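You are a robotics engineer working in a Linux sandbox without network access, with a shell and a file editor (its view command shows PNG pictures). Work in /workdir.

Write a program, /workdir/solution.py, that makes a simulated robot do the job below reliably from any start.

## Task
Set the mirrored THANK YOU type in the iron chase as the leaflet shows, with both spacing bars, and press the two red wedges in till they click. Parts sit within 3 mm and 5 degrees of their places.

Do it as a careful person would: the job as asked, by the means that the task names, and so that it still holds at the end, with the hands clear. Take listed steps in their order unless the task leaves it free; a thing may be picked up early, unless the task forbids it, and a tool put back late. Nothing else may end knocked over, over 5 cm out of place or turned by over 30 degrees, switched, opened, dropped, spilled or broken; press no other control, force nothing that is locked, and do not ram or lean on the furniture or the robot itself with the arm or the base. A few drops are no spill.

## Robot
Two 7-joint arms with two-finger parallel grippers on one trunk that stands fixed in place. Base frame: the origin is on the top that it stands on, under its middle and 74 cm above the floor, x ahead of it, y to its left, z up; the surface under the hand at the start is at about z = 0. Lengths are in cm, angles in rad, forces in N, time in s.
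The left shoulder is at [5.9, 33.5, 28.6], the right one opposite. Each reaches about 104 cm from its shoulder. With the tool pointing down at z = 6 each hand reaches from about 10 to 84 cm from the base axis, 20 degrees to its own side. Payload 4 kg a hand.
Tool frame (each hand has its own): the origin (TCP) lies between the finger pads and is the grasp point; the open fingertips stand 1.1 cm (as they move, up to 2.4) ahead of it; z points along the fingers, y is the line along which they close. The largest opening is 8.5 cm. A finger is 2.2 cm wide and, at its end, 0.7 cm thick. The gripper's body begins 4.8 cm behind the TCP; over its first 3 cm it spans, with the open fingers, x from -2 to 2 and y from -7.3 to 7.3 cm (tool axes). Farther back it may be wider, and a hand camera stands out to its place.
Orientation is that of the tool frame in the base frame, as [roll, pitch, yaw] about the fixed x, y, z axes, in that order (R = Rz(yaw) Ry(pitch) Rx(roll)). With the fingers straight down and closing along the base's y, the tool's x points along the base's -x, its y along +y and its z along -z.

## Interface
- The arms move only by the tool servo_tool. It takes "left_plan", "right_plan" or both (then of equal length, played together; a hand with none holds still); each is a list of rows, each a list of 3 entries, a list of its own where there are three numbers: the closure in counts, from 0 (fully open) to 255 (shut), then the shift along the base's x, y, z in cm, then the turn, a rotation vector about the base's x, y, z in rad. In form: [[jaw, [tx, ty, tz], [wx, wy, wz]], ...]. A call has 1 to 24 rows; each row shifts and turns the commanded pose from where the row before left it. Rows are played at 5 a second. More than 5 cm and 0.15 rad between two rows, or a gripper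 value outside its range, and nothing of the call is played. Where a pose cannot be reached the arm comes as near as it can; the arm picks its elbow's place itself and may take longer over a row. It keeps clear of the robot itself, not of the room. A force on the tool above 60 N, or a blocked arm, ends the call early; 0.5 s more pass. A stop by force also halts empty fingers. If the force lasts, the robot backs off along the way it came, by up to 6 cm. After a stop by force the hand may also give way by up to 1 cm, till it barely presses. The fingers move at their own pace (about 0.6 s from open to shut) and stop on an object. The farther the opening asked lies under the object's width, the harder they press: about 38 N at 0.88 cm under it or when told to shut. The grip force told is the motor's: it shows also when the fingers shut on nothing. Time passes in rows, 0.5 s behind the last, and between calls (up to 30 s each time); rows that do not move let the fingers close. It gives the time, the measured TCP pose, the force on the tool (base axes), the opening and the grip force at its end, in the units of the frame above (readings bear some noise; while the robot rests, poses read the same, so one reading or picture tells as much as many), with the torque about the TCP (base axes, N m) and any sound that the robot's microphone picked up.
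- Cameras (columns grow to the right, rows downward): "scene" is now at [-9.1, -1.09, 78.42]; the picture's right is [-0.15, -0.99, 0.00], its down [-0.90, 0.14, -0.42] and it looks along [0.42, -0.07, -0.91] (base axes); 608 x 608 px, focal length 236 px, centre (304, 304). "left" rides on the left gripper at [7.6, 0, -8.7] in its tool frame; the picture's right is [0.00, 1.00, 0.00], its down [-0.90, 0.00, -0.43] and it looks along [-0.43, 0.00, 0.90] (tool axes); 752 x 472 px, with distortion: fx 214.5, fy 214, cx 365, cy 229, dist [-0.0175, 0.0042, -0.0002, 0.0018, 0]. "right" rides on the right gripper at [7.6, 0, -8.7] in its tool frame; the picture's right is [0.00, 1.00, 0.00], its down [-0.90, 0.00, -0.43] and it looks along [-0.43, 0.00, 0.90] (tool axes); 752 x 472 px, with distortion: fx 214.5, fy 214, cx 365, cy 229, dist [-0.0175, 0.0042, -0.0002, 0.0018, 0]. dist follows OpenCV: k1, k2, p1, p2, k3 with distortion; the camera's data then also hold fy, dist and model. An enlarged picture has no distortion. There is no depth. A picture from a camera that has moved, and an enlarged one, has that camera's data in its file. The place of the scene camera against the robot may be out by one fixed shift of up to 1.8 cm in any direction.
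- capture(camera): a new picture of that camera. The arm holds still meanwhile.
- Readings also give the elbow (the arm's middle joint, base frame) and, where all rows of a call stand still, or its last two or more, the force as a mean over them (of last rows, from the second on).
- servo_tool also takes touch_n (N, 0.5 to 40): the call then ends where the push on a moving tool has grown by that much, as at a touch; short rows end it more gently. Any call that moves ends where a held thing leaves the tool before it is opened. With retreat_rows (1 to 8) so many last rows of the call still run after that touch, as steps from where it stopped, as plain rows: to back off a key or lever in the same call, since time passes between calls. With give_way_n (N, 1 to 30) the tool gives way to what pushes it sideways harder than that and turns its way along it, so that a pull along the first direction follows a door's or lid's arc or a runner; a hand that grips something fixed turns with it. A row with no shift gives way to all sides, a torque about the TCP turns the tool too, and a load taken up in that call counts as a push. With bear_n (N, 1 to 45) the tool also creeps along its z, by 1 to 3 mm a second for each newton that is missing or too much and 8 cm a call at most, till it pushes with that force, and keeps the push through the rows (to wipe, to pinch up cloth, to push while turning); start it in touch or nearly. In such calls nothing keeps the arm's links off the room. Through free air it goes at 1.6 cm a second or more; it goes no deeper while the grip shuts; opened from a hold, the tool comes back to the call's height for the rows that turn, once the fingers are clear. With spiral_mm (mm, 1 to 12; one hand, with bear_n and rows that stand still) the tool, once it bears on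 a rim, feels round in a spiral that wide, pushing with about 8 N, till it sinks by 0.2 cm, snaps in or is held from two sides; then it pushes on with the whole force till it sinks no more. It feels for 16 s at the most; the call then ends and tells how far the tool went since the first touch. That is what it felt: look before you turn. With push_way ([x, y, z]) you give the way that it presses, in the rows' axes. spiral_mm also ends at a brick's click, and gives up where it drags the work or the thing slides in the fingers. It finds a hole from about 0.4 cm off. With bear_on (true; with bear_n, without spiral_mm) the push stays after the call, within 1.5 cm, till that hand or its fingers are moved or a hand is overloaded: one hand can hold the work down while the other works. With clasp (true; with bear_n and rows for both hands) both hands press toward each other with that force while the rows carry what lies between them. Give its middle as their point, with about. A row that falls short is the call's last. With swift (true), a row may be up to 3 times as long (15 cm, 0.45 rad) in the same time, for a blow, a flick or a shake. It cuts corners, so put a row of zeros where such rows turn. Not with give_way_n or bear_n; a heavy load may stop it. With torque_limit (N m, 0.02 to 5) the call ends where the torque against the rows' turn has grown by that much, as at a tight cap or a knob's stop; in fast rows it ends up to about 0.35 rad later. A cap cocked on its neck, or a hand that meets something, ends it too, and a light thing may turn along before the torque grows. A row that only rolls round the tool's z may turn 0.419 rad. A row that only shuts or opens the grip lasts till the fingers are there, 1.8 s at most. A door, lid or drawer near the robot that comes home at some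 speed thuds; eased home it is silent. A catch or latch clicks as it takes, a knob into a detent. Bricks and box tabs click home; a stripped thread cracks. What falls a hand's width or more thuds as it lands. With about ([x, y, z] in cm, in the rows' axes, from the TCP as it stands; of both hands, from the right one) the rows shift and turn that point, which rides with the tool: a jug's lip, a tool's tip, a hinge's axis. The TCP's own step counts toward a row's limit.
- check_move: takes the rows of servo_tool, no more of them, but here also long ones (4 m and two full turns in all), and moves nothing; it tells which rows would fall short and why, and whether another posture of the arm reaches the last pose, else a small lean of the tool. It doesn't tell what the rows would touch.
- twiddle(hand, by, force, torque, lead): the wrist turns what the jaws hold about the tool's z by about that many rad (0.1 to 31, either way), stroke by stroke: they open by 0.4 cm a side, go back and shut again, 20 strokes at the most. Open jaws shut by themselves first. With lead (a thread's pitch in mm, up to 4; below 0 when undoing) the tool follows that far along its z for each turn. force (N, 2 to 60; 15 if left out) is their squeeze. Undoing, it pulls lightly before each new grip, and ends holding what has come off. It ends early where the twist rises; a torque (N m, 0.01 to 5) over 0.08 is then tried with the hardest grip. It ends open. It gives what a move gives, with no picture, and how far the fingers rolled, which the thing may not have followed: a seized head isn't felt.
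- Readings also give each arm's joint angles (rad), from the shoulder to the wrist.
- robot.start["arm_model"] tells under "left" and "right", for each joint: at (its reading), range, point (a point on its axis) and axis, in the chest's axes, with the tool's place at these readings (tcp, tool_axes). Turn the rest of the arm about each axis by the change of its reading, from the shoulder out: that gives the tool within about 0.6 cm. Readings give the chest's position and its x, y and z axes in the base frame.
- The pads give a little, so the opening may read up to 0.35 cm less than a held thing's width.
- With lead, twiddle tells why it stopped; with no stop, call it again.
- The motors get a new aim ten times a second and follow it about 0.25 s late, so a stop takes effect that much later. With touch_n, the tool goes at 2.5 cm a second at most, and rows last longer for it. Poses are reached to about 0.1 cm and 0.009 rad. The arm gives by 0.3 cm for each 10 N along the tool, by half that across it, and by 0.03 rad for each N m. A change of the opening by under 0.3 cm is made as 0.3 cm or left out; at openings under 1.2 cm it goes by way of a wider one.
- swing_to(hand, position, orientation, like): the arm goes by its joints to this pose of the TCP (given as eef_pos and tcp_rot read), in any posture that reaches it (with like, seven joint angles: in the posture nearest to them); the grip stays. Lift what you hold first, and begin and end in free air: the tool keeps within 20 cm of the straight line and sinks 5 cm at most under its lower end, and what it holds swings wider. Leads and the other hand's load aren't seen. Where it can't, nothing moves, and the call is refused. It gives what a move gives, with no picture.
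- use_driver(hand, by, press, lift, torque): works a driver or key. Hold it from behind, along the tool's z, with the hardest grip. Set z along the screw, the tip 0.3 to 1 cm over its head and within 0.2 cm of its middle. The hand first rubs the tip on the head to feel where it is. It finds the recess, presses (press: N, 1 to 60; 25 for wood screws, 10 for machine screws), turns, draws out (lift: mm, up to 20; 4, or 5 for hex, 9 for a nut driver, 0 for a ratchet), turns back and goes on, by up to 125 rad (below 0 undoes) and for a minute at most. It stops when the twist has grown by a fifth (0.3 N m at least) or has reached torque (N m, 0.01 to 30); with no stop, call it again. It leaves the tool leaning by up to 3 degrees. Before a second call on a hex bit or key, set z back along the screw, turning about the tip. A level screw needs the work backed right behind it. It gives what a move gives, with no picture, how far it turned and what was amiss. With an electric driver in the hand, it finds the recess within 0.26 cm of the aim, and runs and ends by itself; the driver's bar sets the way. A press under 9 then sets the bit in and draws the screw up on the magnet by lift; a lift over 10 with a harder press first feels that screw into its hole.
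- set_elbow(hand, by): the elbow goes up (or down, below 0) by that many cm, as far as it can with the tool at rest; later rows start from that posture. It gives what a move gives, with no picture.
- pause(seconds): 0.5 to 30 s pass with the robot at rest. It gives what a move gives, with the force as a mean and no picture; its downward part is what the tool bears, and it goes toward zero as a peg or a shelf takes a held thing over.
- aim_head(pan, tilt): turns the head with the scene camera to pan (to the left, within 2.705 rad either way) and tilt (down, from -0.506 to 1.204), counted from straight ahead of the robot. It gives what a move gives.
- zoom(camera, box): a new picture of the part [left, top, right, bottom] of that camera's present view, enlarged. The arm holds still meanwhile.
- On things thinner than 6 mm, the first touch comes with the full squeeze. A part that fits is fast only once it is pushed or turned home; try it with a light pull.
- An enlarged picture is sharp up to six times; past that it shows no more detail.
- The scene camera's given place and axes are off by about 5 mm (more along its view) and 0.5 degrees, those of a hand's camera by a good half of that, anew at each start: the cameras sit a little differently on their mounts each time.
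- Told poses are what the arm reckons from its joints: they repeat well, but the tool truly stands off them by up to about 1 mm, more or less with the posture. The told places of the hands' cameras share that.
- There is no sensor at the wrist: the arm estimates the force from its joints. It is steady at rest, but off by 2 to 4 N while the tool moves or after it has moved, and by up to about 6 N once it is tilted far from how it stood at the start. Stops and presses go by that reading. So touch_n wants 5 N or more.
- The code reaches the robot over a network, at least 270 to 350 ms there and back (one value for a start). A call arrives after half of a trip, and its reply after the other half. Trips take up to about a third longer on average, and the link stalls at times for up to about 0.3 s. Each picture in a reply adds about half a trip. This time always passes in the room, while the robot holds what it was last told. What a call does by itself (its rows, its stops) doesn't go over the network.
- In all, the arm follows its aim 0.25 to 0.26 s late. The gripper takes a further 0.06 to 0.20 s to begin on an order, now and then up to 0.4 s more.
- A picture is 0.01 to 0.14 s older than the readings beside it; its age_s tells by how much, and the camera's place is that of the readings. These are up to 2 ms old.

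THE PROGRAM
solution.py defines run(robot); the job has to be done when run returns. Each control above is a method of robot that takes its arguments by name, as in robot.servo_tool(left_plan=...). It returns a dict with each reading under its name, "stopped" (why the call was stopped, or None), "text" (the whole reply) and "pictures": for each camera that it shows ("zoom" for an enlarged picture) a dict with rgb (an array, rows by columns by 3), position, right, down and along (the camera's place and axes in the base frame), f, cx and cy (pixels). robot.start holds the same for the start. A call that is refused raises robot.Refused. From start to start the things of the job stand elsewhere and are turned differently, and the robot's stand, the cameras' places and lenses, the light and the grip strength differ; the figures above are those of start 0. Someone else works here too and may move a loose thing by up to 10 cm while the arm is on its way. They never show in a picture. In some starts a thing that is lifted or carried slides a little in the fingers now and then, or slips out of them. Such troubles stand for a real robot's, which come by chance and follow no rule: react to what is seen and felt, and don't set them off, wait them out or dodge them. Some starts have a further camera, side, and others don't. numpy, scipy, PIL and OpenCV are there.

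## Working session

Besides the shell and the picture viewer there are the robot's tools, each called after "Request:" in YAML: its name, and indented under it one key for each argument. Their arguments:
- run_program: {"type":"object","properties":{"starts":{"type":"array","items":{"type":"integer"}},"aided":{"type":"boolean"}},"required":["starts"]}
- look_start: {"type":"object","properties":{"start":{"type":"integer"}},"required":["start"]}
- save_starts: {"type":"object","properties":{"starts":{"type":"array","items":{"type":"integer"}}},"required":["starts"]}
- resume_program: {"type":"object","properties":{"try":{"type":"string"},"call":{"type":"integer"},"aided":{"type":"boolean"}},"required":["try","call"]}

Start 0 reads:
time: 0.0
left_eef_pos: [42.37, 17.89, 32.98]
left_tcp_rot: [-3.141, 0.0, -3.14]
left_force: [0.0, 0.0, 0.0]
left_moment: [0.0, 0.0, 0.0]
left_grip_width: 8.52
left_finger_force: 0.1
left_joint angles: [-0.105, 0.262, -0.648, 1.538, 0.159, 1.396, 2.587]
left_elbow: [16.42, 34.8, 69.29]
right_eef_pos: [46.14, -28.77, 32.49]
right_tcp_rot: [3.141, 0.0, 3.141]
right_force: [0.0, 0.0, 0.0]
right_moment: [0.0, 0.0, 0.0]
right_grip_width: 8.52
right_finger_force: 0.0
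right_joint angles: [-0.738, 0.592, -1.44, 1.511, 0.586, 1.546, 2.45]
right_elbow: [22.29, -49.2, 63.9]
chest position: [0.0, -0.02, 28.58]
chest axes: [[1.0, 0.0004, 0.0], [-0.0004, 1.0, 0.0], [0.0, 0.0, 1.0]]
head pan, tilt: [-0.155, 1.134]
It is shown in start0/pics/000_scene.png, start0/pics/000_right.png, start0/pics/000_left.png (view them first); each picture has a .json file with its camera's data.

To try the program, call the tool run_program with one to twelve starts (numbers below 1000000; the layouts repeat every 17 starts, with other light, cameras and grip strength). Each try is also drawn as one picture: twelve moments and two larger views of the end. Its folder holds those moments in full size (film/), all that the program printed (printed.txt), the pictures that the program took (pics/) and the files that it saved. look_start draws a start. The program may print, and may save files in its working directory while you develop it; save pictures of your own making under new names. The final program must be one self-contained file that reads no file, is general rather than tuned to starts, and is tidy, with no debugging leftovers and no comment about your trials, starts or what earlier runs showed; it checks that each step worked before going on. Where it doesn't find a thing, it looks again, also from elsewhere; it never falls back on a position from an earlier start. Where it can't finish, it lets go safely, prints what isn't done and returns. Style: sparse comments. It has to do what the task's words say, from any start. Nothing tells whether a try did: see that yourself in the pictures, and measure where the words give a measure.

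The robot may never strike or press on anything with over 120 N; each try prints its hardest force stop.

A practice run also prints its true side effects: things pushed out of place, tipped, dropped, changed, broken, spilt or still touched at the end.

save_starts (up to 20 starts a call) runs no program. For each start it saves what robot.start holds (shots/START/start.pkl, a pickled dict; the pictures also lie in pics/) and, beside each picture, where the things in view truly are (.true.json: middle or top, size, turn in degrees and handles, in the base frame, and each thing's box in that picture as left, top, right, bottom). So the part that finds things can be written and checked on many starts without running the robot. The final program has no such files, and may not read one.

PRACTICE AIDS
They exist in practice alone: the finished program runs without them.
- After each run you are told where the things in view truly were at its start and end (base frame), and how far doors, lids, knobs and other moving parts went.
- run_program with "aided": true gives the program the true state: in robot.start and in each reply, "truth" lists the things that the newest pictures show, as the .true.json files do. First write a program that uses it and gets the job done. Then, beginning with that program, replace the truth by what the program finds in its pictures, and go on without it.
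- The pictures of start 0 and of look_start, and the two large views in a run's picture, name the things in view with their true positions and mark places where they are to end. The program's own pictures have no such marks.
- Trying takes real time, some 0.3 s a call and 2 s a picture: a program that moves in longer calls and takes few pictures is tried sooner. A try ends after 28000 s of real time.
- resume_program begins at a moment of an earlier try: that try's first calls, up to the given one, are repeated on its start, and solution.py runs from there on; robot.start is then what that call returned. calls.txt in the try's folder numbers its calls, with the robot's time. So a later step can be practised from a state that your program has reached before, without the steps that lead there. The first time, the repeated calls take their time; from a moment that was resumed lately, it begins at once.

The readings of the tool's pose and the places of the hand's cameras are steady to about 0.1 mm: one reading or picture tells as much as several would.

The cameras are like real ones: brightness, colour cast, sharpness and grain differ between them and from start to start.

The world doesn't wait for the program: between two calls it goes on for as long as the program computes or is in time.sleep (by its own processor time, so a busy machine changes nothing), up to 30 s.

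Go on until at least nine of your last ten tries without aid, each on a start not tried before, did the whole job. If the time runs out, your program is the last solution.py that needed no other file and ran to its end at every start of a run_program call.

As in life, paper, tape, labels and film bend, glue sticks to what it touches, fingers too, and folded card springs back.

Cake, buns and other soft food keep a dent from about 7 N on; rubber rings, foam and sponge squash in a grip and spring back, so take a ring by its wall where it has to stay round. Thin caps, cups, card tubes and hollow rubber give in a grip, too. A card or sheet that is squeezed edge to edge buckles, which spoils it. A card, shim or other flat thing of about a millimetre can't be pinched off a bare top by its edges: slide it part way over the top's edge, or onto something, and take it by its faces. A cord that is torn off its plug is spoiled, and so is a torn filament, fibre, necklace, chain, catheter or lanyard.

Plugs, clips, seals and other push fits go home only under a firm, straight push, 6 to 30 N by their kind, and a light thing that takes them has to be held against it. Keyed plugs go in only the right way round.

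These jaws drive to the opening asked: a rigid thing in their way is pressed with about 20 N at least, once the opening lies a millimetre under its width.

```bash
cd /workdir; ls -laR . | head -50; cat start0/pics/*.json; nproc; python3 -V; python3 -c "import cv2, scipy, numpy; print(cv2.__version__, scipy.__version__, numpy.__version__)"
```

```text
.:
total 16
drwxr-xr-x  4 agent agent 4096 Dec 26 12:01 .
drwxr-xr-x 22 root  root  4096 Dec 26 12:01 ..
drwxr-xr-x  2 agent agent 4096 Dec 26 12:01 pics
drwxr-xr-x  3 agent agent 4096 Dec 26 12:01 start0

./pics:
total 8
drwxr-xr-x 2 agent agent 4096 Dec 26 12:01 .
drwxr-xr-x 4 agent agent 4096 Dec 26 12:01 ..

./start0:
total 12
drwxr-xr-x 3 agent agent 4096 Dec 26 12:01 .
drwxr-xr-x 4 agent agent 4096 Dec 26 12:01 ..
drwxr-xr-x 2 agent agent 4096 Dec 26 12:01 pics

./start0/pics:
total 1664
drwxr-xr-x 2 agent agent   4096 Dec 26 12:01 .
drwxr-xr-x 3 agent agent   4096 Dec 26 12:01 ..
-rw-r--r-- 1 agent agent    270 Jan  1  1970 000_left.json
-rw-r--r-- 1 agent agent 566352 Jan  1  1970 000_left.png
-rw-r--r-- 1 agent agent    269 Jan  1  1970 000_right.json
-rw-r--r-- 1 agent agent 486484 Jan  1  1970 000_right.png
-rw-r--r-- 1 agent agent    194 Jan  1  1970 000_scene.json
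-rw-r--r-- 1 agent agent 626250 Jan  1  1970 000_scene.png
{"position": [34.69, 17.83, 41.73], "right": [-0.0008, 1.0, 0.001], "down": [0.9027, 0.0003, 0.4302], "along": [0.4302, 0.0013, -0.9027], "f": 214.5, "cx": 365.0, "cy": 229.0, "fy": 214.0, "dist": [-0.0175, 0.0042, -0.0002, 0.0018, 0], "model": "radial", "age_s": 0.027}{"position": [38.5, -28.66, 41.15], "right": [-0.0, 1.0, 0.0011], "down": [0.9027, -0.0005, 0.4304], "along": [0.4304, 0.0009, -0.9027], "f": 214.5, "cx": 365.0, "cy": 229.0, "fy": 214.0, "dist": [-0.0175, 0.0042, -0.0002, 0.0018, 0], "model": "radial", "age_s": 0.045}{"position": [-9.1, -1.09, 78.42], "right": [-0.1544, -0.988, 0.0], "down": [-0.8956, 0.1399, -0.4224], "along": [0.4173, -0.0652, -0.9064], "f": 236.0, "cx": 304.0, "cy": 304.0, "age_s": 0.029}2
Python 3.13.15
4.12.0 1.16.1 2.3.5
```

View /workdir/start0/pics/000_scene.png

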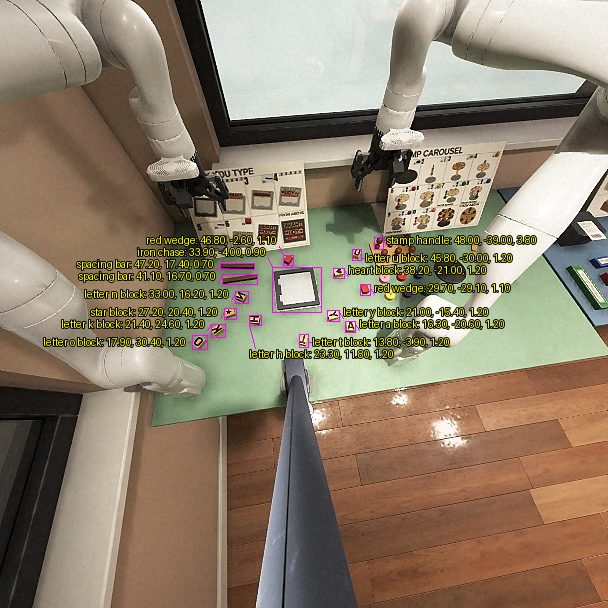

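View /workdir/start0/pics/000_right.png

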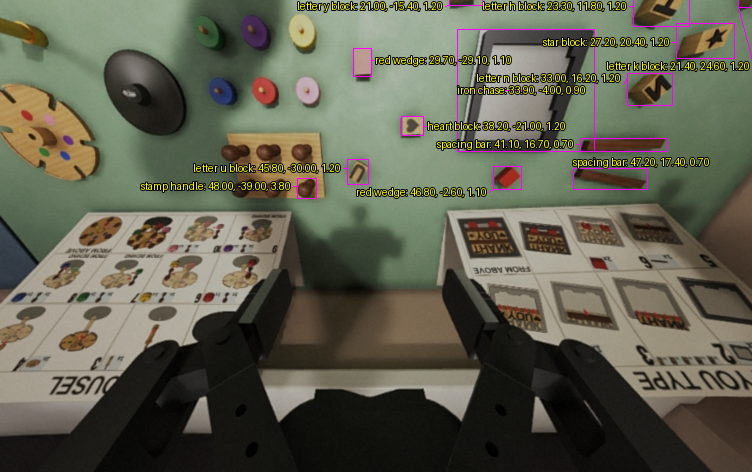

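View /workdir/start0/pics/000_left.png

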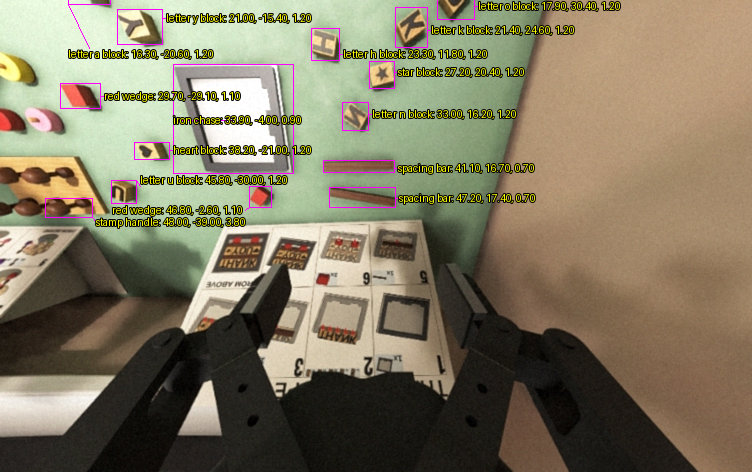

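Request:
save_starts:
  starts: [0,1,2,3,4,5,6,7,8,9,10,11,12,13,14,15,16]

```text
shots/0: start.pkl, pics/000_scene.true.json, pics/000_right.true.json, pics/000_left.true.json
shots/1: start.pkl, pics/000_scene.true.json, pics/000_right.true.json, pics/000_left.true.json
shots/2: start.pkl, pics/000_scene.true.json, pics/000_right.true.json, pics/000_left.true.json
shots/3: start.pkl, pics/000_scene.true.json, pics/000_right.true.json, pics/000_left.true.json
shots/4: start.pkl, pics/000_scene.true.json, pics/000_right.true.json, pics/000_left.true.json
shots/5: start.pkl, pics/000_scene.true.json, pics/000_right.true.json, pics/000_left.true.json
shots/6: start.pkl, pics/000_scene.true.json, pics/000_right.true.json, pics/000_left.true.json
shots/7: start.pkl, pics/000_scene.true.json, pics/000_right.true.json, pics/000_left.true.json
shots/8: start.pkl, pics/000_scene.true.json, pics/000_right.true.json, pics/000_left.true.json
shots/9: start.pkl, pics/000_scene.true.json, pics/000_right.true.json, pics/000_left.true.json
shots/10: start.pkl, pics/000_scene.true.json, pics/000_right.true.json, pics/000_left.true.json
shots/11: start.pkl, pics/000_scene.true.json, pics/000_right.true.json, pics/000_left.true.json
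shots/12: start.pkl, pics/000_scene.true.json, pics/000_right.true.json, pics/000_left.true.json
shots/13: start.pkl, pics/000_scene.true.json, pics/000_right.true.json, pics/000_left.true.json
shots/14: start.pkl, pics/000_scene.true.json, pics/000_right.true.json, pics/000_left.true.json
shots/15: start.pkl, pics/000_scene.true.json, pics/000_right.true.json, pics/000_left.true.json
shots/16: start.pkl, pics/000_scene.true.json, pics/000_right.true.json, pics/000_left.true.json
```

```bash
cd /workdir; ls -R shots | head -40; cat shots/0/pics/*scene*.true.json; python3 -c "
import pickle
d=pickle.load(open('shots/0/start.pkl','rb'))
for k,v in d.items():
    if k!='pictures': print(k, v)
for k,v in d['pictures'].items():
    print(k,{a:(b if a!='rgb' else b.shape) for a,b in v.items()})
"
```

```text
shots:
0
1
10
11
12
13
14
15
16
2
3
4
5
6
7
8
9

shots/0:
pics
start.pkl

shots/0/pics:
000_left.json
000_left.png
000_left.true.json
000_right.json
000_right.png
000_right.true.json
000_scene.json
000_scene.png
000_scene.true.json

shots/1:
pics
start.pkl

shots/1/pics:
000_left.json
{"time_s": 0.0, "things": [{"name": "iron chase", "centre": [33.9, -4.0, 0.9], "size": [16.8, 16.2, 1.8], "yaw": 180.0, "tilt": 0, "foot_top_z": [0.0, 1.8], "box": [272, 267, 321, 312]}, {"name": "letter t block", "centre": [13.8, -3.9, 1.2], "size": [2.4, 3.4, 2.3], "yaw": 67.0, "tilt": 0, "foot_top_z": [0.0, 2.3], "box": [299, 334, 308, 347]}, {"name": "letter h block", "centre": [23.3, 11.8, 1.2], "size": [2.6, 3.4, 2.3], "yaw": -14.0, "tilt": 0, "foot_top_z": [0.0, 2.3], "box": [249, 315, 261, 325]}, {"name": "letter a block", "centre": [16.3, -20.6, 1.2], "size": [2.8, 3.4, 2.3], "yaw": -99.0, "tilt": 0, "foot_top_z": [0.0, 2.3], "box": [345, 321, 355, 332]}, {"name": "letter n block",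 "centre": [33.0, 16.2, 1.2], "size": [2.7, 3.4, 2.3], "yaw": -32.0, "tilt": 0, "foot_top_z": [0.0, 2.3], "box": [235, 291, 248, 303]}, {"name": "letter k block", "centre": [21.4, 24.6, 1.2], "size": [2.5, 3.4, 2.3], "yaw": -148.0, "tilt": 0, "foot_top_z": [0.0, 2.3], "box": [211, 324, 225, 337]}, {"name": "star block", "centre": [27.2, 20.4, 1.2], "size": [2.5, 3.4, 2.3], "yaw": -167.0, "tilt": 0, "foot_top_z": [0.0, 2.3], "box": [224, 308, 236, 319]}, {"name": "letter y block", "centre": [21.0, -15.4, 1.2], "size": [2.8, 3.4, 2.3], "yaw": -172.0, "tilt": 0, "foot_top_z": [0.0, 2.3], "box": [327, 310, 339, 321]}, {"name": "letter o block", "centre": [17.9, 30.4, 1.2], "size": [2.6, 3.4, 2.3], "yaw": 47.0, "tilt": 0, "foot_top_z": [0.0, 2.3], "box": [192, 335, 207, 349]}, {"name": "letter u block", "centre": [45.8, -30.0, 1.2], "size": [2.4, 3.4, 2.3], "yaw": -119.0, "tilt": 0, "foot_top_z": [0.0, 2.3], "box": [352, 249, 361, 260]}, {"name": "heart block", "centre": [38.2, -21.0, 1.2], "size": [2.6, 3.4, 2.3], "yaw": -176.0, "tilt": 0, "foot_top_z": [0.0, 2.3], "box": [333, 268, 344, 278]}, {"name": "spacing bar", "centre": [41.1, 16.7, 0.7], "size": [12.9, 1.6, 1.3], "yaw": -88.0, "tilt": 0, "foot_top_z": [0.0, 1.3], "box": [222, 274, 257, 284]}, {"name": "spacing bar", "centre": [47.2, 17.4, 0.7], "size": [12.9, 1.6, 1.3], "yaw": -100.0, "tilt": 0, "foot_top_z": [0.0, 1.3], "box": [220, 263, 254, 269]}, {"name": "red wedge", "centre": [29.7, -29.1, 1.1], "size": [3.0, 2.4, 2.2], "yaw": 3.0, "tilt": 0, "foot_top_z": [0.0, 2.2], "box": [360, 284, 370, 295]}, {"name": "red wedge", "centre": [46.8, -2.6, 1.1], "size": [3.0, 2.4, 2.2], "yaw": -40.0, "tilt": 0, "foot_top_z": [0.0, 2.2], "box": [283, 255, 293, 265]}, {"name": "stamp handle", "centre": [48.0, -39.0, 3.8], "size":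 [2.5, 2.5, 5.6], "yaw": 90.0, "tilt": 0, "foot_top_z": [1.0, 6.6], "box": [374, 237, 383, 249]}]}stopped None
text time: 0.0
left_eef_pos: [42.37, 17.89, 32.98]
left_tcp_rot: [-3.141, 0.0, -3.14]
left_force: [0.0, 0.0, 0.0]
left_moment: [0.0, 0.0, 0.0]
left_grip_width: 8.52
left_finger_force: 0.1
left_joint angles: [-0.105, 0.262, -0.648, 1.538, 0.159, 1.396, 2.587]
left_elbow: [16.42, 34.8, 69.29]
right_eef_pos: [46.14, -28.77, 32.49]
right_tcp_rot: [3.141, 0.0, 3.141]
right_force: [0.0, 0.0, 0.0]
right_moment: [0.0, 0.0, 0.0]
right_grip_width: 8.52
right_finger_force: 0.0
right_joint angles: [-0.738, 0.592, -1.44, 1.511, 0.586, 1.546, 2.45]
right_elbow: [22.29, -49.2, 63.9]
chest position: [0.0, -0.02, 28.58]
chest axes: [[1.0, 0.0004, 0.0], [-0.0004, 1.0, 0.0], [0.0, 0.0, 1.0]]
head pan, tilt: [-0.155, 1.134]
time 0.0
left_eef_pos [42.37, 17.89, 32.98]
left_tcp_rot [-3.141, 0.0, -3.14]
left_force [0.0, 0.0, 0.0]
left_moment [0.0, 0.0, 0.0]
left_grip_width 8.52
left_finger_force 0.1
left_joint angles [-0.105, 0.262, -0.648, 1.538, 0.159, 1.396, 2.587]
left_elbow [16.42, 34.8, 69.29]
right_eef_pos [46.14, -28.77, 32.49]
right_tcp_rot [3.141, 0.0, 3.141]
right_force [0.0, 0.0, 0.0]
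right_moment [0.0, 0.0, 0.0]
right_grip_width 8.52
right_finger_force 0.0
right_joint angles [-0.738, 0.592, -1.44, 1.511, 0.586, 1.546, 2.45]
right_elbow [22.29, -49.2, 63.9]
chest position [0.0, -0.02, 28.58]
chest axes [[1.0, 0.0004, 0.0], [-0.0004, 1.0, 0.0], [0.0, 0.0, 1.0]]
head pan, tilt [-0.155, 1.134]
arm_model {'left': {'at': [-0.10437, 0.26162, -0.64804, 1.53764, 0.15935, 1.39557, 2.58571], 'range': [[-3.05433, 3.05433], [-2.19911, 2.19911], [-3.05433, 3.05433], [0.03491, 2.53073], [-3.05433, 3.05433], [-2.04204, 2.04204], [-3.05433, 3.05433]], 'point': [[6.0, 33.0, -12.83], [5.94, 33.53, 0.0], [11.29, 34.74, 20.33], [16.39, 34.76, 40.75], [33.51, 23.4, 37.22], [42.37, 17.89, 35.37], [42.36, 17.87, 18.63]], 'axis': [[0.0, 0.0, -1.0], [-0.1043, 0.9946, 0.0], [0.2573, 0.027, 0.966], [0.4968, 0.8537, -0.1562], [0.8369, -0.5188, -0.1742], [0.5269, 0.8499, 0.0], [0.0001, -0.0001, -1.0]], 'slides': [False, False, False, False, False, False, False], 'tcp': [42.37, 17.87, 4.42], 'tool_axes': [[-1.0, -0.0009, -0.0001], [-0.0009, 1.0, -0.0001], [0.0001, -0.0001, -1.0]]}, 'right': {'at': [-0.7381, 0.59167, -1.4392, 1.51163, 0.58643, 1.54619, 2.45097], 'range': [[-3.05433, 3.05433], [-2.19911, 2.19911], [-3.05433, 3.05433], [0.03491, 2.53073], [-3.05433, 3.05433], [-2.04204, 2.04204], [-3.05433, 3.05433]], 'point': [[6.0, -33.0, -12.83], [5.64, -33.4, 0.0], [13.89, -41.76, 17.47], [22.24, -49.24, 35.28], [37.97, -35.56, 35.13], [46.12, -28.8, 34.88], [46.12, -28.78, 18.13]], 'axis': [[0.0, 0.0, 1.0], [0.6728, 0.7398, 0.0], [-0.4126, 0.3752, -0.8301], [-0.5205, 0.6507, 0.5529], [-0.7707, -0.6368, 0.024], [-0.637, 0.7709, -0.0005], [-0.0007, 0.0, 1.0]], 'slides': [False, False, False, False, False, False, False], 'tcp': [46.13, -28.78, 3.93], 'tool_axes': [[-1.0, 0.0001, -0.0007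], [0.0001, 1.0, 0.0], [0.0007, 0.0, -1.0]]}}
scene {'position': array([-9.1 , -1.09, 78.42]), 'right': array([-0.1544, -0.988 ,  0.    ]), 'down': array([-0.8956,  0.1399, -0.4224]), 'along': array([ 0.4173, -0.0652, -0.9064]), 'f': 236.0, 'cx': 304.0, 'cy': 304.0, 'age_s': 0.029, 'rgb': (608, 608, 3)}
right {'position': array([ 38.5 , -28.66,  41.15]), 'right': array([-0.    ,  1.    ,  0.0011]), 'down': array([ 9.027e-01, -5.000e-04,  4.304e-01]), 'along': array([ 4.304e-01,  9.000e-04, -9.027e-01]), 'f': 214.5, 'cx': 365.0, 'cy': 229.0, 'fy': 214.0, 'dist': array([-0.0175,  0.0042, -0.0002,  0.0018,  0.    ]), 'model': 'radial', 'age_s': 0.045, 'rgb': (472, 752, 3)}
left {'position': array([34.69, 17.83, 41.73]), 'right': array([-8.e-04,  1.e+00,  1.e-03]), 'down': array([9.027e-01, 3.000e-04, 4.302e-01]), 'along': array([ 0.4302,  0.0013, -0.9027]), 'f': 214.5, 'cx': 365.0, 'cy': 229.0, 'fy': 214.0, 'dist': array([-0.0175,  0.0042, -0.0002,  0.0018,  0.    ]), 'model': 'radial', 'age_s': 0.027, 'rgb': (472, 752, 3)}
```

```bash
cd /workdir; cat > ov.py <<'E'
import json,pickle,numpy as np,cv2
ims=[]
for s in range(17):
    d=pickle.load(open(f'shots/{s}/start.pkl','rb'))
    T={}
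    t=json.load(open(f'shots/{s}/pics/000_scene.true.json'))['things']
    print(s,list(d['pictures']),d['left_eef_pos'],d['right_eef_pos'],d['head pan, tilt'],d['pictures']['scene']['position'],d['chest position'])
    print('   ','; '.join(f"{x['name'].replace('letter ','').replace(' block','')} {x['centre'][0]},{x['centre'][1]},{x['centre'][2]} y{x['yaw']:.0f}"+(f" t{x['tilt']}" if x['tilt'] else '') for x in t))
    ims.append(d['pictures']['scene']['rgb'])
ims+= [np.zeros_like(ims[0])]
for k in range(2):
    g=np.vstack([np.hstack(ims[k*9+i*3:k*9+i*3+3]) for i in range(3)])
    cv2.imwrite(f'ov{k}.png',g[...,::-1])
E
python3 ov.py
```

```text
0 ['scene', 'right', 'left'] [42.37, 17.89, 32.98] [46.14, -28.77, 32.49] [-0.155, 1.134] [-9.1  -1.09 78.42] [0.0, -0.02, 28.58]
    iron chase 33.9,-4.0,0.9 y180; t 13.8,-3.9,1.2 y67; h 23.3,11.8,1.2 y-14; a 16.3,-20.6,1.2 y-99; n 33.0,16.2,1.2 y-32; k 21.4,24.6,1.2 y-148; star 27.2,20.4,1.2 y-167; y 21.0,-15.4,1.2 y-172; o 17.9,30.4,1.2 y47; u 45.8,-30.0,1.2 y-119; heart 38.2,-21.0,1.2 y-176; spacing bar 41.1,16.7,0.7 y-88; spacing bar 47.2,17.4,0.7 y-100; red wedge 29.7,-29.1,1.1 y3; red wedge 46.8,-2.6,1.1 y-40; stamp handle 48.0,-39.0,3.8 y90
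1 ['scene', 'right', 'left'] [44.14, 12.9, 33.88] [47.11, -27.15, 27.13] [0.101, 1.201] [-9.66  0.64 77.98] [-0.01, 0.02, 28.57]
    iron chase 31.5,-2.8,0.9 y-92; t 15.2,-24.8,1.2 y-26; h 14.0,7.9,1.2 y-7; a 41.5,-16.8,1.2 y-57; n 31.9,9.3,1.2 y88; k 39.7,24.8,1.2 y-18; star 30.4,26.7,1.2 y-89; y 39.0,-23.8,1.2 y179; o 40.6,15.7,1.2 y81; u 28.2,-16.2,1.2 y-85; heart 13.5,-5.4,1.2 y18; spacing bar 29.5,17.0,0.7 y-149; spacing bar 47.5,-4.6,0.7 y57; red wedge 32.3,-28.6,1.1 y-26; red wedge 46.5,-25.4,1.1 y19; stamp handle 48.0,-39.0,3.8 y90
2 ['scene', 'right', 'left'] [20.97, 78.13, 26.74] [37.13, 6.3, 30.78] [0.74, 0.747] [-8.7   6.65 81.74] [-0.0, -0.0, 28.58]
    iron chase 33.1,53.3,0.9 y-92; t 37.5,36.0,1.2 y174; h 6.3,78.6,1.2 y12; a 34.1,67.3,1.2 y113; n 30.1,73.5,1.2 y133; k 40.9,70.5,1.2 y84; star 23.7,74.0,1.2 y175; y 19.1,35.0,1.2 y1; o 39.5,75.7,1.2 y-104; u 43.7,37.7,1.2 y150; heart 14.5,48.5,1.2 y142; spacing bar 28.5,83.7,0.7 y-18; spacing bar 46.7,58.9,0.7 y-115; red wedge 45.4,26.8,1.1 y-153; red wedge 29.7,35.8,1.1 y0; stamp handle 42.0,10.0,3.8 y90
3 ['scene', 'right', 'left'] [7.04, 80.54, 29.2] [37.4, 4.25, 31.84] [0.946, 0.951] [-11.02   6.91  79.85] [-0.0, -0.01, 28.57]
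    iron chase 31.1,56.4,0.9 y-90; t 34.2,28.3,1.2 y113; h 36.7,43.7,1.2 y-14; a 41.2,33.9,1.2 y166; n 39.9,74.3,1.2 y-46; k 31.4,81.3,1.2 y159; star 16.1,71.9,1.2 y-9; y 16.4,54.4,1.2 y-102; o 38.5,84.0,1.2 y48; u 16.3,64.0,1.2 y-54; heart 26.8,75.0,1.2 y-74; spacing bar 52.7,82.5,0.7 y-12; spacing bar 43.7,50.0,0.7 y-93; red wedge 43.7,63.8,1.1 y77; red wedge 24.8,37.5,1.1 y-163; stamp handle 42.0,10.0,3.8 y90
4 ['scene', 'right', 'left'] [43.22, 15.7, 24.61] [47.09, -27.14, 34.45] [-0.047, 1.147] [-9.15 -0.33 78.34] [-0.01, 0.0, 28.59]
    iron chase 33.2,-4.5,0.9 y-90; t 31.6,9.8,1.2 y-120; h 28.9,28.7,1.2 y-170; a 11.7,-20.6,1.2 y134; n 47.8,-12.3,1.2 y-162; k 20.1,17.8,1.2 y-1; star 22.0,8.6,1.2 y136; y 42.8,-21.8,1.2 y-42; o 44.0,9.7,1.2 y33; u 16.1,-5.9,1.2 y133; heart 15.2,-11.5,1.2 y71; spacing bar 12.2,4.8,0.7 y-91; spacing bar 43.3,17.2,0.7 y158; red wedge 48.3,1.4,1.1 y61; red wedge 31.5,-19.2,1.1 y-172; leaflet 63.4,-4.5,13.3 y-90
5 ['scene', 'right', 'left'] [45.25, 8.25, 30.95] [40.42, -36.29, 29.58] [-0.016, 1.1] [-8.71 -0.12 78.67] [-0.02, -0.01, 28.58]
    iron chase 16.4,-18.2,0.9 y88; t 40.8,-30.8,1.2 y62; h 41.6,-5.9,1.2 y165; a 32.7,-17.4,1.2 y175; n 24.8,2.1,1.2 y-8; k 14.1,13.7,1.2 y69; star 46.9,3.4,1.2 y134; y 24.9,-5.7,1.2 y115; o 40.0,5.1,1.2 y-131; u 44.6,-18.0,1.2 y133; heart 27.8,29.8,1.2 y-147; spacing bar 29.1,15.0,0.7 y-152; spacing bar 44.9,19.2,0.7 y69; red wedge 23.2,-31.5,1.1 y-118; red wedge 39.0,-22.1,1.1 y142; stamp handle 42.0,-39.0,3.8 y90
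6 ['scene', 'right', 'left'] [46.07, 59.52, 26.95] [37.33, 4.18, 27.69] [0.506, 1.059] [-9.33  3.7  78.97] [0.01, 0.0, 28.58]
    iron chase 30.8,26.0,0.9 y-78; t 42.4,-0.4,1.2 y159; h 28.3,52.2,1.2 y99; a 17.7,15.7,1.2 y93; n 45.9,28.6,1.2 y-8; star 39.2,61.2,1.2 y-131; y 28.0,40.1,1.2 y-102; o 18.5,40.9,1.2 y99; u 39.9,9.1,1.2 y-10; heart 25.5,46.8,1.2 y104; spacing bar 34.4,47.5,0.7 y-82; spacing bar 57.7,51.5,0.7 y89; red wedge 35.3,2.9,1.1 y168; red wedge 45.7,10.2,1.1 y-72; stamp handle 42.0,-9.0,3.8 y90; stamp handle 48.0,-9.0,3.8 y90
7 ['scene', 'right', 'left'] [16.77, 66.27, 34.37] [37.34, 4.8, 33.94] [0.75, 1.061] [-10.43   5.19  78.96] [0.01, 0.01, 28.6]
    iron chase 33.6,51.3,0.9 y-99; t 19.2,60.1,1.2 y116; h 48.6,46.6,1.2 y152; a 47.2,57.2,1.2 y65; n 37.1,80.5,1.2 y172; k 54.7,84.6,1.2 y17; star 46.0,71.6,1.2 y15; y 22.4,34.3,1.2 y-44; o 39.7,65.1,1.2 y-151; u 41.7,31.4,1.2 y-38; heart 30.6,66.6,1.2 y-118; spacing bar 18.4,92.4,0.7 y109; spacing bar 6.0,66.2,0.7 y162; red wedge 31.9,37.3,1.1 y54; red wedge 18.8,44.4,1.1 y-144; stamp handle 42.0,10.0,3.8 y90
8 ['scene', 'right', 'left'] [20.78, 78.18, 25.04] [37.55, 0.56, 28.81] [0.895, 0.902] [-10.45   6.92  80.27] [-0.01, -0.01, 28.58]
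    iron chase 29.0,38.6,0.9 y-95; t 33.0,19.7,1.2 y-118; h 12.0,41.6,1.2 y141; a 26.3,25.8,1.2 y88; n 44.2,51.6,1.2 y52; k 20.5,55.7,1.2 y-13; star 17.6,72.3,1.2 y167; y 23.9,13.8,1.2 y14; o 35.1,54.8,1.2 y-128; u 20.2,19.6,1.2 y130; heart 31.7,69.2,1.2 y97; spacing bar 31.0,79.9,0.7 y-118; spacing bar 41.9,65.4,0.7 y107; red wedge 40.4,20.9,1.1 y-48; red wedge 43.6,31.8,1.1 y-56; stamp handle 37.0,0.5,3.8 y90
9 ['scene', 'right', 'left'] [20.84, 78.18, 28.57] [37.25, 5.56, 32.34] [0.705, 0.909] [-9.28  5.71 80.21] [-0.01, -0.0, 28.59]
    iron chase 33.5,47.1,0.9 y-96; t 42.4,18.8,1.2 y-150; h 11.0,55.3,1.2 y-70; a 28.5,33.9,1.2 y123; n 57.5,73.1,1.2 y-55; k 17.3,48.3,1.2 y-157; star 42.9,72.0,1.2 y-99; y 41.6,29.6,1.2 y152; o 26.9,60.0,1.2 y71; u 49.1,31.1,1.2 y35; heart 48.3,42.2,1.2 y-49; spacing bar 22.1,69.8,0.7 y147; spacing bar 48.7,63.0,0.7 y87; red wedge 25.2,24.1,1.1 y90; red wedge 15.4,36.6,1.1 y-98; stamp handle 42.0,5.5,3.8 y90
10 ['scene', 'right', 'left'] [44.33, 12.21, 25.25] [48.05, -25.44, 27.48] [0.019, 1.115] [-8.84  0.14 78.57] [0.01, -0.0, 28.57]
    iron chase 39.5,-2.0,0.9 y-12; t 15.7,5.7,1.2 y95; h 37.7,17.9,1.2 y-78; a 44.7,-26.1,1.2 y-75; n 4.3,15.7,1.2 y-70; k 37.5,12.8,1.2 y-100; star 8.7,5.1,1.2 y-36; y 23.1,7.5,1.2 y-83; o 23.3,-3.7,1.2 y-124; u 23.0,-27.5,1.2 y129; heart 47.7,-15.1,1.2 y-165; spacing bar 24.1,33.9,0.7 y-5; spacing bar 52.5,17.0,0.7 y32; red wedge 9.3,-9.1,1.1 y-8; red wedge 41.9,-20.9,1.1 y103; stamp handle 48.0,-39.0,3.8 y90
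11 ['scene', 'right', 'left'] [6.57, 80.24, 30.64] [37.64, 1.41, 33.36] [0.874, 0.934] [-10.46   6.63  79.99] [-0.0, 0.0, 28.58]
    iron chase 32.8,62.5,0.9 y-94; t 18.6,52.3,1.2 y-71; h 55.2,83.1,1.2 y68; a 33.9,34.8,1.2 y100; n 13.7,76.3,1.2 y-150; k 12.5,51.4,1.2 y-99; star 48.6,70.8,1.2 y106; y 47.8,36.7,1.2 y143; o 29.5,83.7,1.2 y-49; u 27.6,40.8,1.2 y-120; heart 24.5,48.9,1.2 y-95; spacing bar 12.8,83.2,0.7 y172; spacing bar 31.7,77.1,0.7 y-8; red wedge 18.2,45.1,1.1 y36; red wedge 33.8,41.3,1.1 y163; stamp handle 42.0,10.0,3.8 y90
12 ['scene', 'right', 'left'] [45.1, 8.93, 26.62] [44.0, -31.89, 31.21] [0.037, 1.178] [-9.42  0.23 78.13] [-0.01, 0.0, 28.6]
    iron chase 34.0,-3.2,0.9 y-95; t 20.4,0.0,1.2 y-30; h 18.7,14.4,1.2 y-146; a 16.4,-11.1,1.2 y-59; n 10.5,17.3,1.2 y76; k 20.1,29.3,1.2 y109; star 32.5,-17.3,1.2 y-9; y 47.3,-10.0,1.2 y-124; o 31.7,14.1,1.2 y-55; u 26.3,-18.5,1.2 y60; heart 42.2,16.1,1.2 y153; spacing bar 25.8,21.2,0.7 y-100; spacing bar 46.5,27.7,0.7 y-55; red wedge 19.6,-29.6,1.1 y9; red wedge 19.6,-19.2,1.1 y11; leaflet 62.6,-3.5,13.3 y-91
13 ['scene', 'right', 'left'] [41.94, 18.89, 33.19] [52.0, -15.85, 24.33] [0.25, 1.201] [-9.83  1.58 77.99] [0.0, 0.0, 28.59]
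    iron chase 33.5,3.2,0.9 y-97; t 47.3,-11.4,1.2 y-156; h 49.7,10.1,1.2 y133; a 41.7,-11.8,1.2 y24; n 22.5,16.9,1.2 y-22; k 38.1,21.0,1.2 y-15; star 20.2,8.6,1.2 y161; y 29.0,-11.6,1.2 y47; o 25.4,28.1,1.2 y34; u 41.7,-21.9,1.2 y9; heart 20.0,-11.3,1.2 y-144; spacing bar 34.1,38.5,0.7 y-166; spacing bar 45.7,20.5,0.7 y-96; red wedge 51.4,-19.5,1.1 y-23; red wedge 35.6,-16.4,1.1 y-133; stamp handle 48.0,-29.0,3.8 y90
14 ['scene', 'right', 'left'] [6.44, 80.07, 28.38] [37.32, 4.71, 30.92] [1.079, 1.054] [-12.37   6.78  79.01] [-0.01, -0.01, 28.58]
    iron chase 28.2,45.5,0.9 y-90; t 26.3,22.4,1.2 y-104; h 30.1,68.7,1.2 y38; a 15.1,33.0,1.2 y-147; n 18.2,80.1,1.2 y136; k 37.0,80.0,1.2 y-20; star 32.0,62.6,1.2 y-172; y 37.1,64.8,1.2 y148; o 10.0,48.9,1.2 y42; u 40.8,45.6,1.2 y144; heart 14.1,58.7,1.2 y-15; spacing bar 46.5,71.1,0.7 y145; spacing bar 19.3,67.2,0.7 y-151; red wedge 16.4,40.4,1.1 y134; red wedge 42.5,63.0,1.1 y-80; stamp handle 37.0,5.5,3.8 y90
15 ['scene', 'right', 'left'] [42.92, 16.57, 27.18] [42.82, -16.93, 33.16] [0.072, 1.162] [-9.29  0.48 78.23] [-0.02, -0.02, 28.57]
    iron chase 29.6,-1.5,0.9 y-97; t 22.5,-27.4,1.2 y-101; h 42.1,-9.1,1.2 y-172; a 13.7,-14.0,1.2 y-150; n 16.3,11.3,1.2 y-72; k 41.0,21.9,1.2 y-105; star 43.2,6.2,1.2 y47; y 22.6,13.9,1.2 y-87; o 35.3,30.3,1.2 y79; u 39.8,-16.7,1.2 y-176; heart 16.7,-1.0,1.2 y82; spacing bar 24.1,28.1,0.7 y-153; spacing bar 38.1,14.4,0.7 y-25; red wedge 20.4,-20.9,1.1 y-68; red wedge 26.7,-16.2,1.1 y157; leaflet 57.6,-2.8,13.3 y-88
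16 ['scene', 'right', 'left'] [43.93, 13.49, 29.38] [47.73, -26.02, 29.18] [0.103, 1.201] [-9.66  0.65 77.98] [0.01, 0.01, 28.56]
    iron chase 19.1,-6.6,0.9 y-9; t 28.6,-22.7,1.2 y-46; h 39.3,-15.3,1.2 y-123; a 49.5,-16.9,1.2 y136; n 13.5,26.2,1.2 y-40; k 39.9,6.6,1.2 y104; star 32.7,20.8,1.2 y-40; y 23.0,-27.2,1.2 y-9; o 46.1,30.4,1.2 y64; u 20.7,-21.3,1.2 y0; heart 32.0,6.9,1.2 y-173; spacing bar 38.8,22.4,0.7 y96; spacing bar 48.1,12.2,0.7 y112; red wedge 39.4,-5.3,1.1 y-118; red wedge 45.7,-3.5,1.1 y-58; stamp handle 48.0,-39.0,3.8 y90
```

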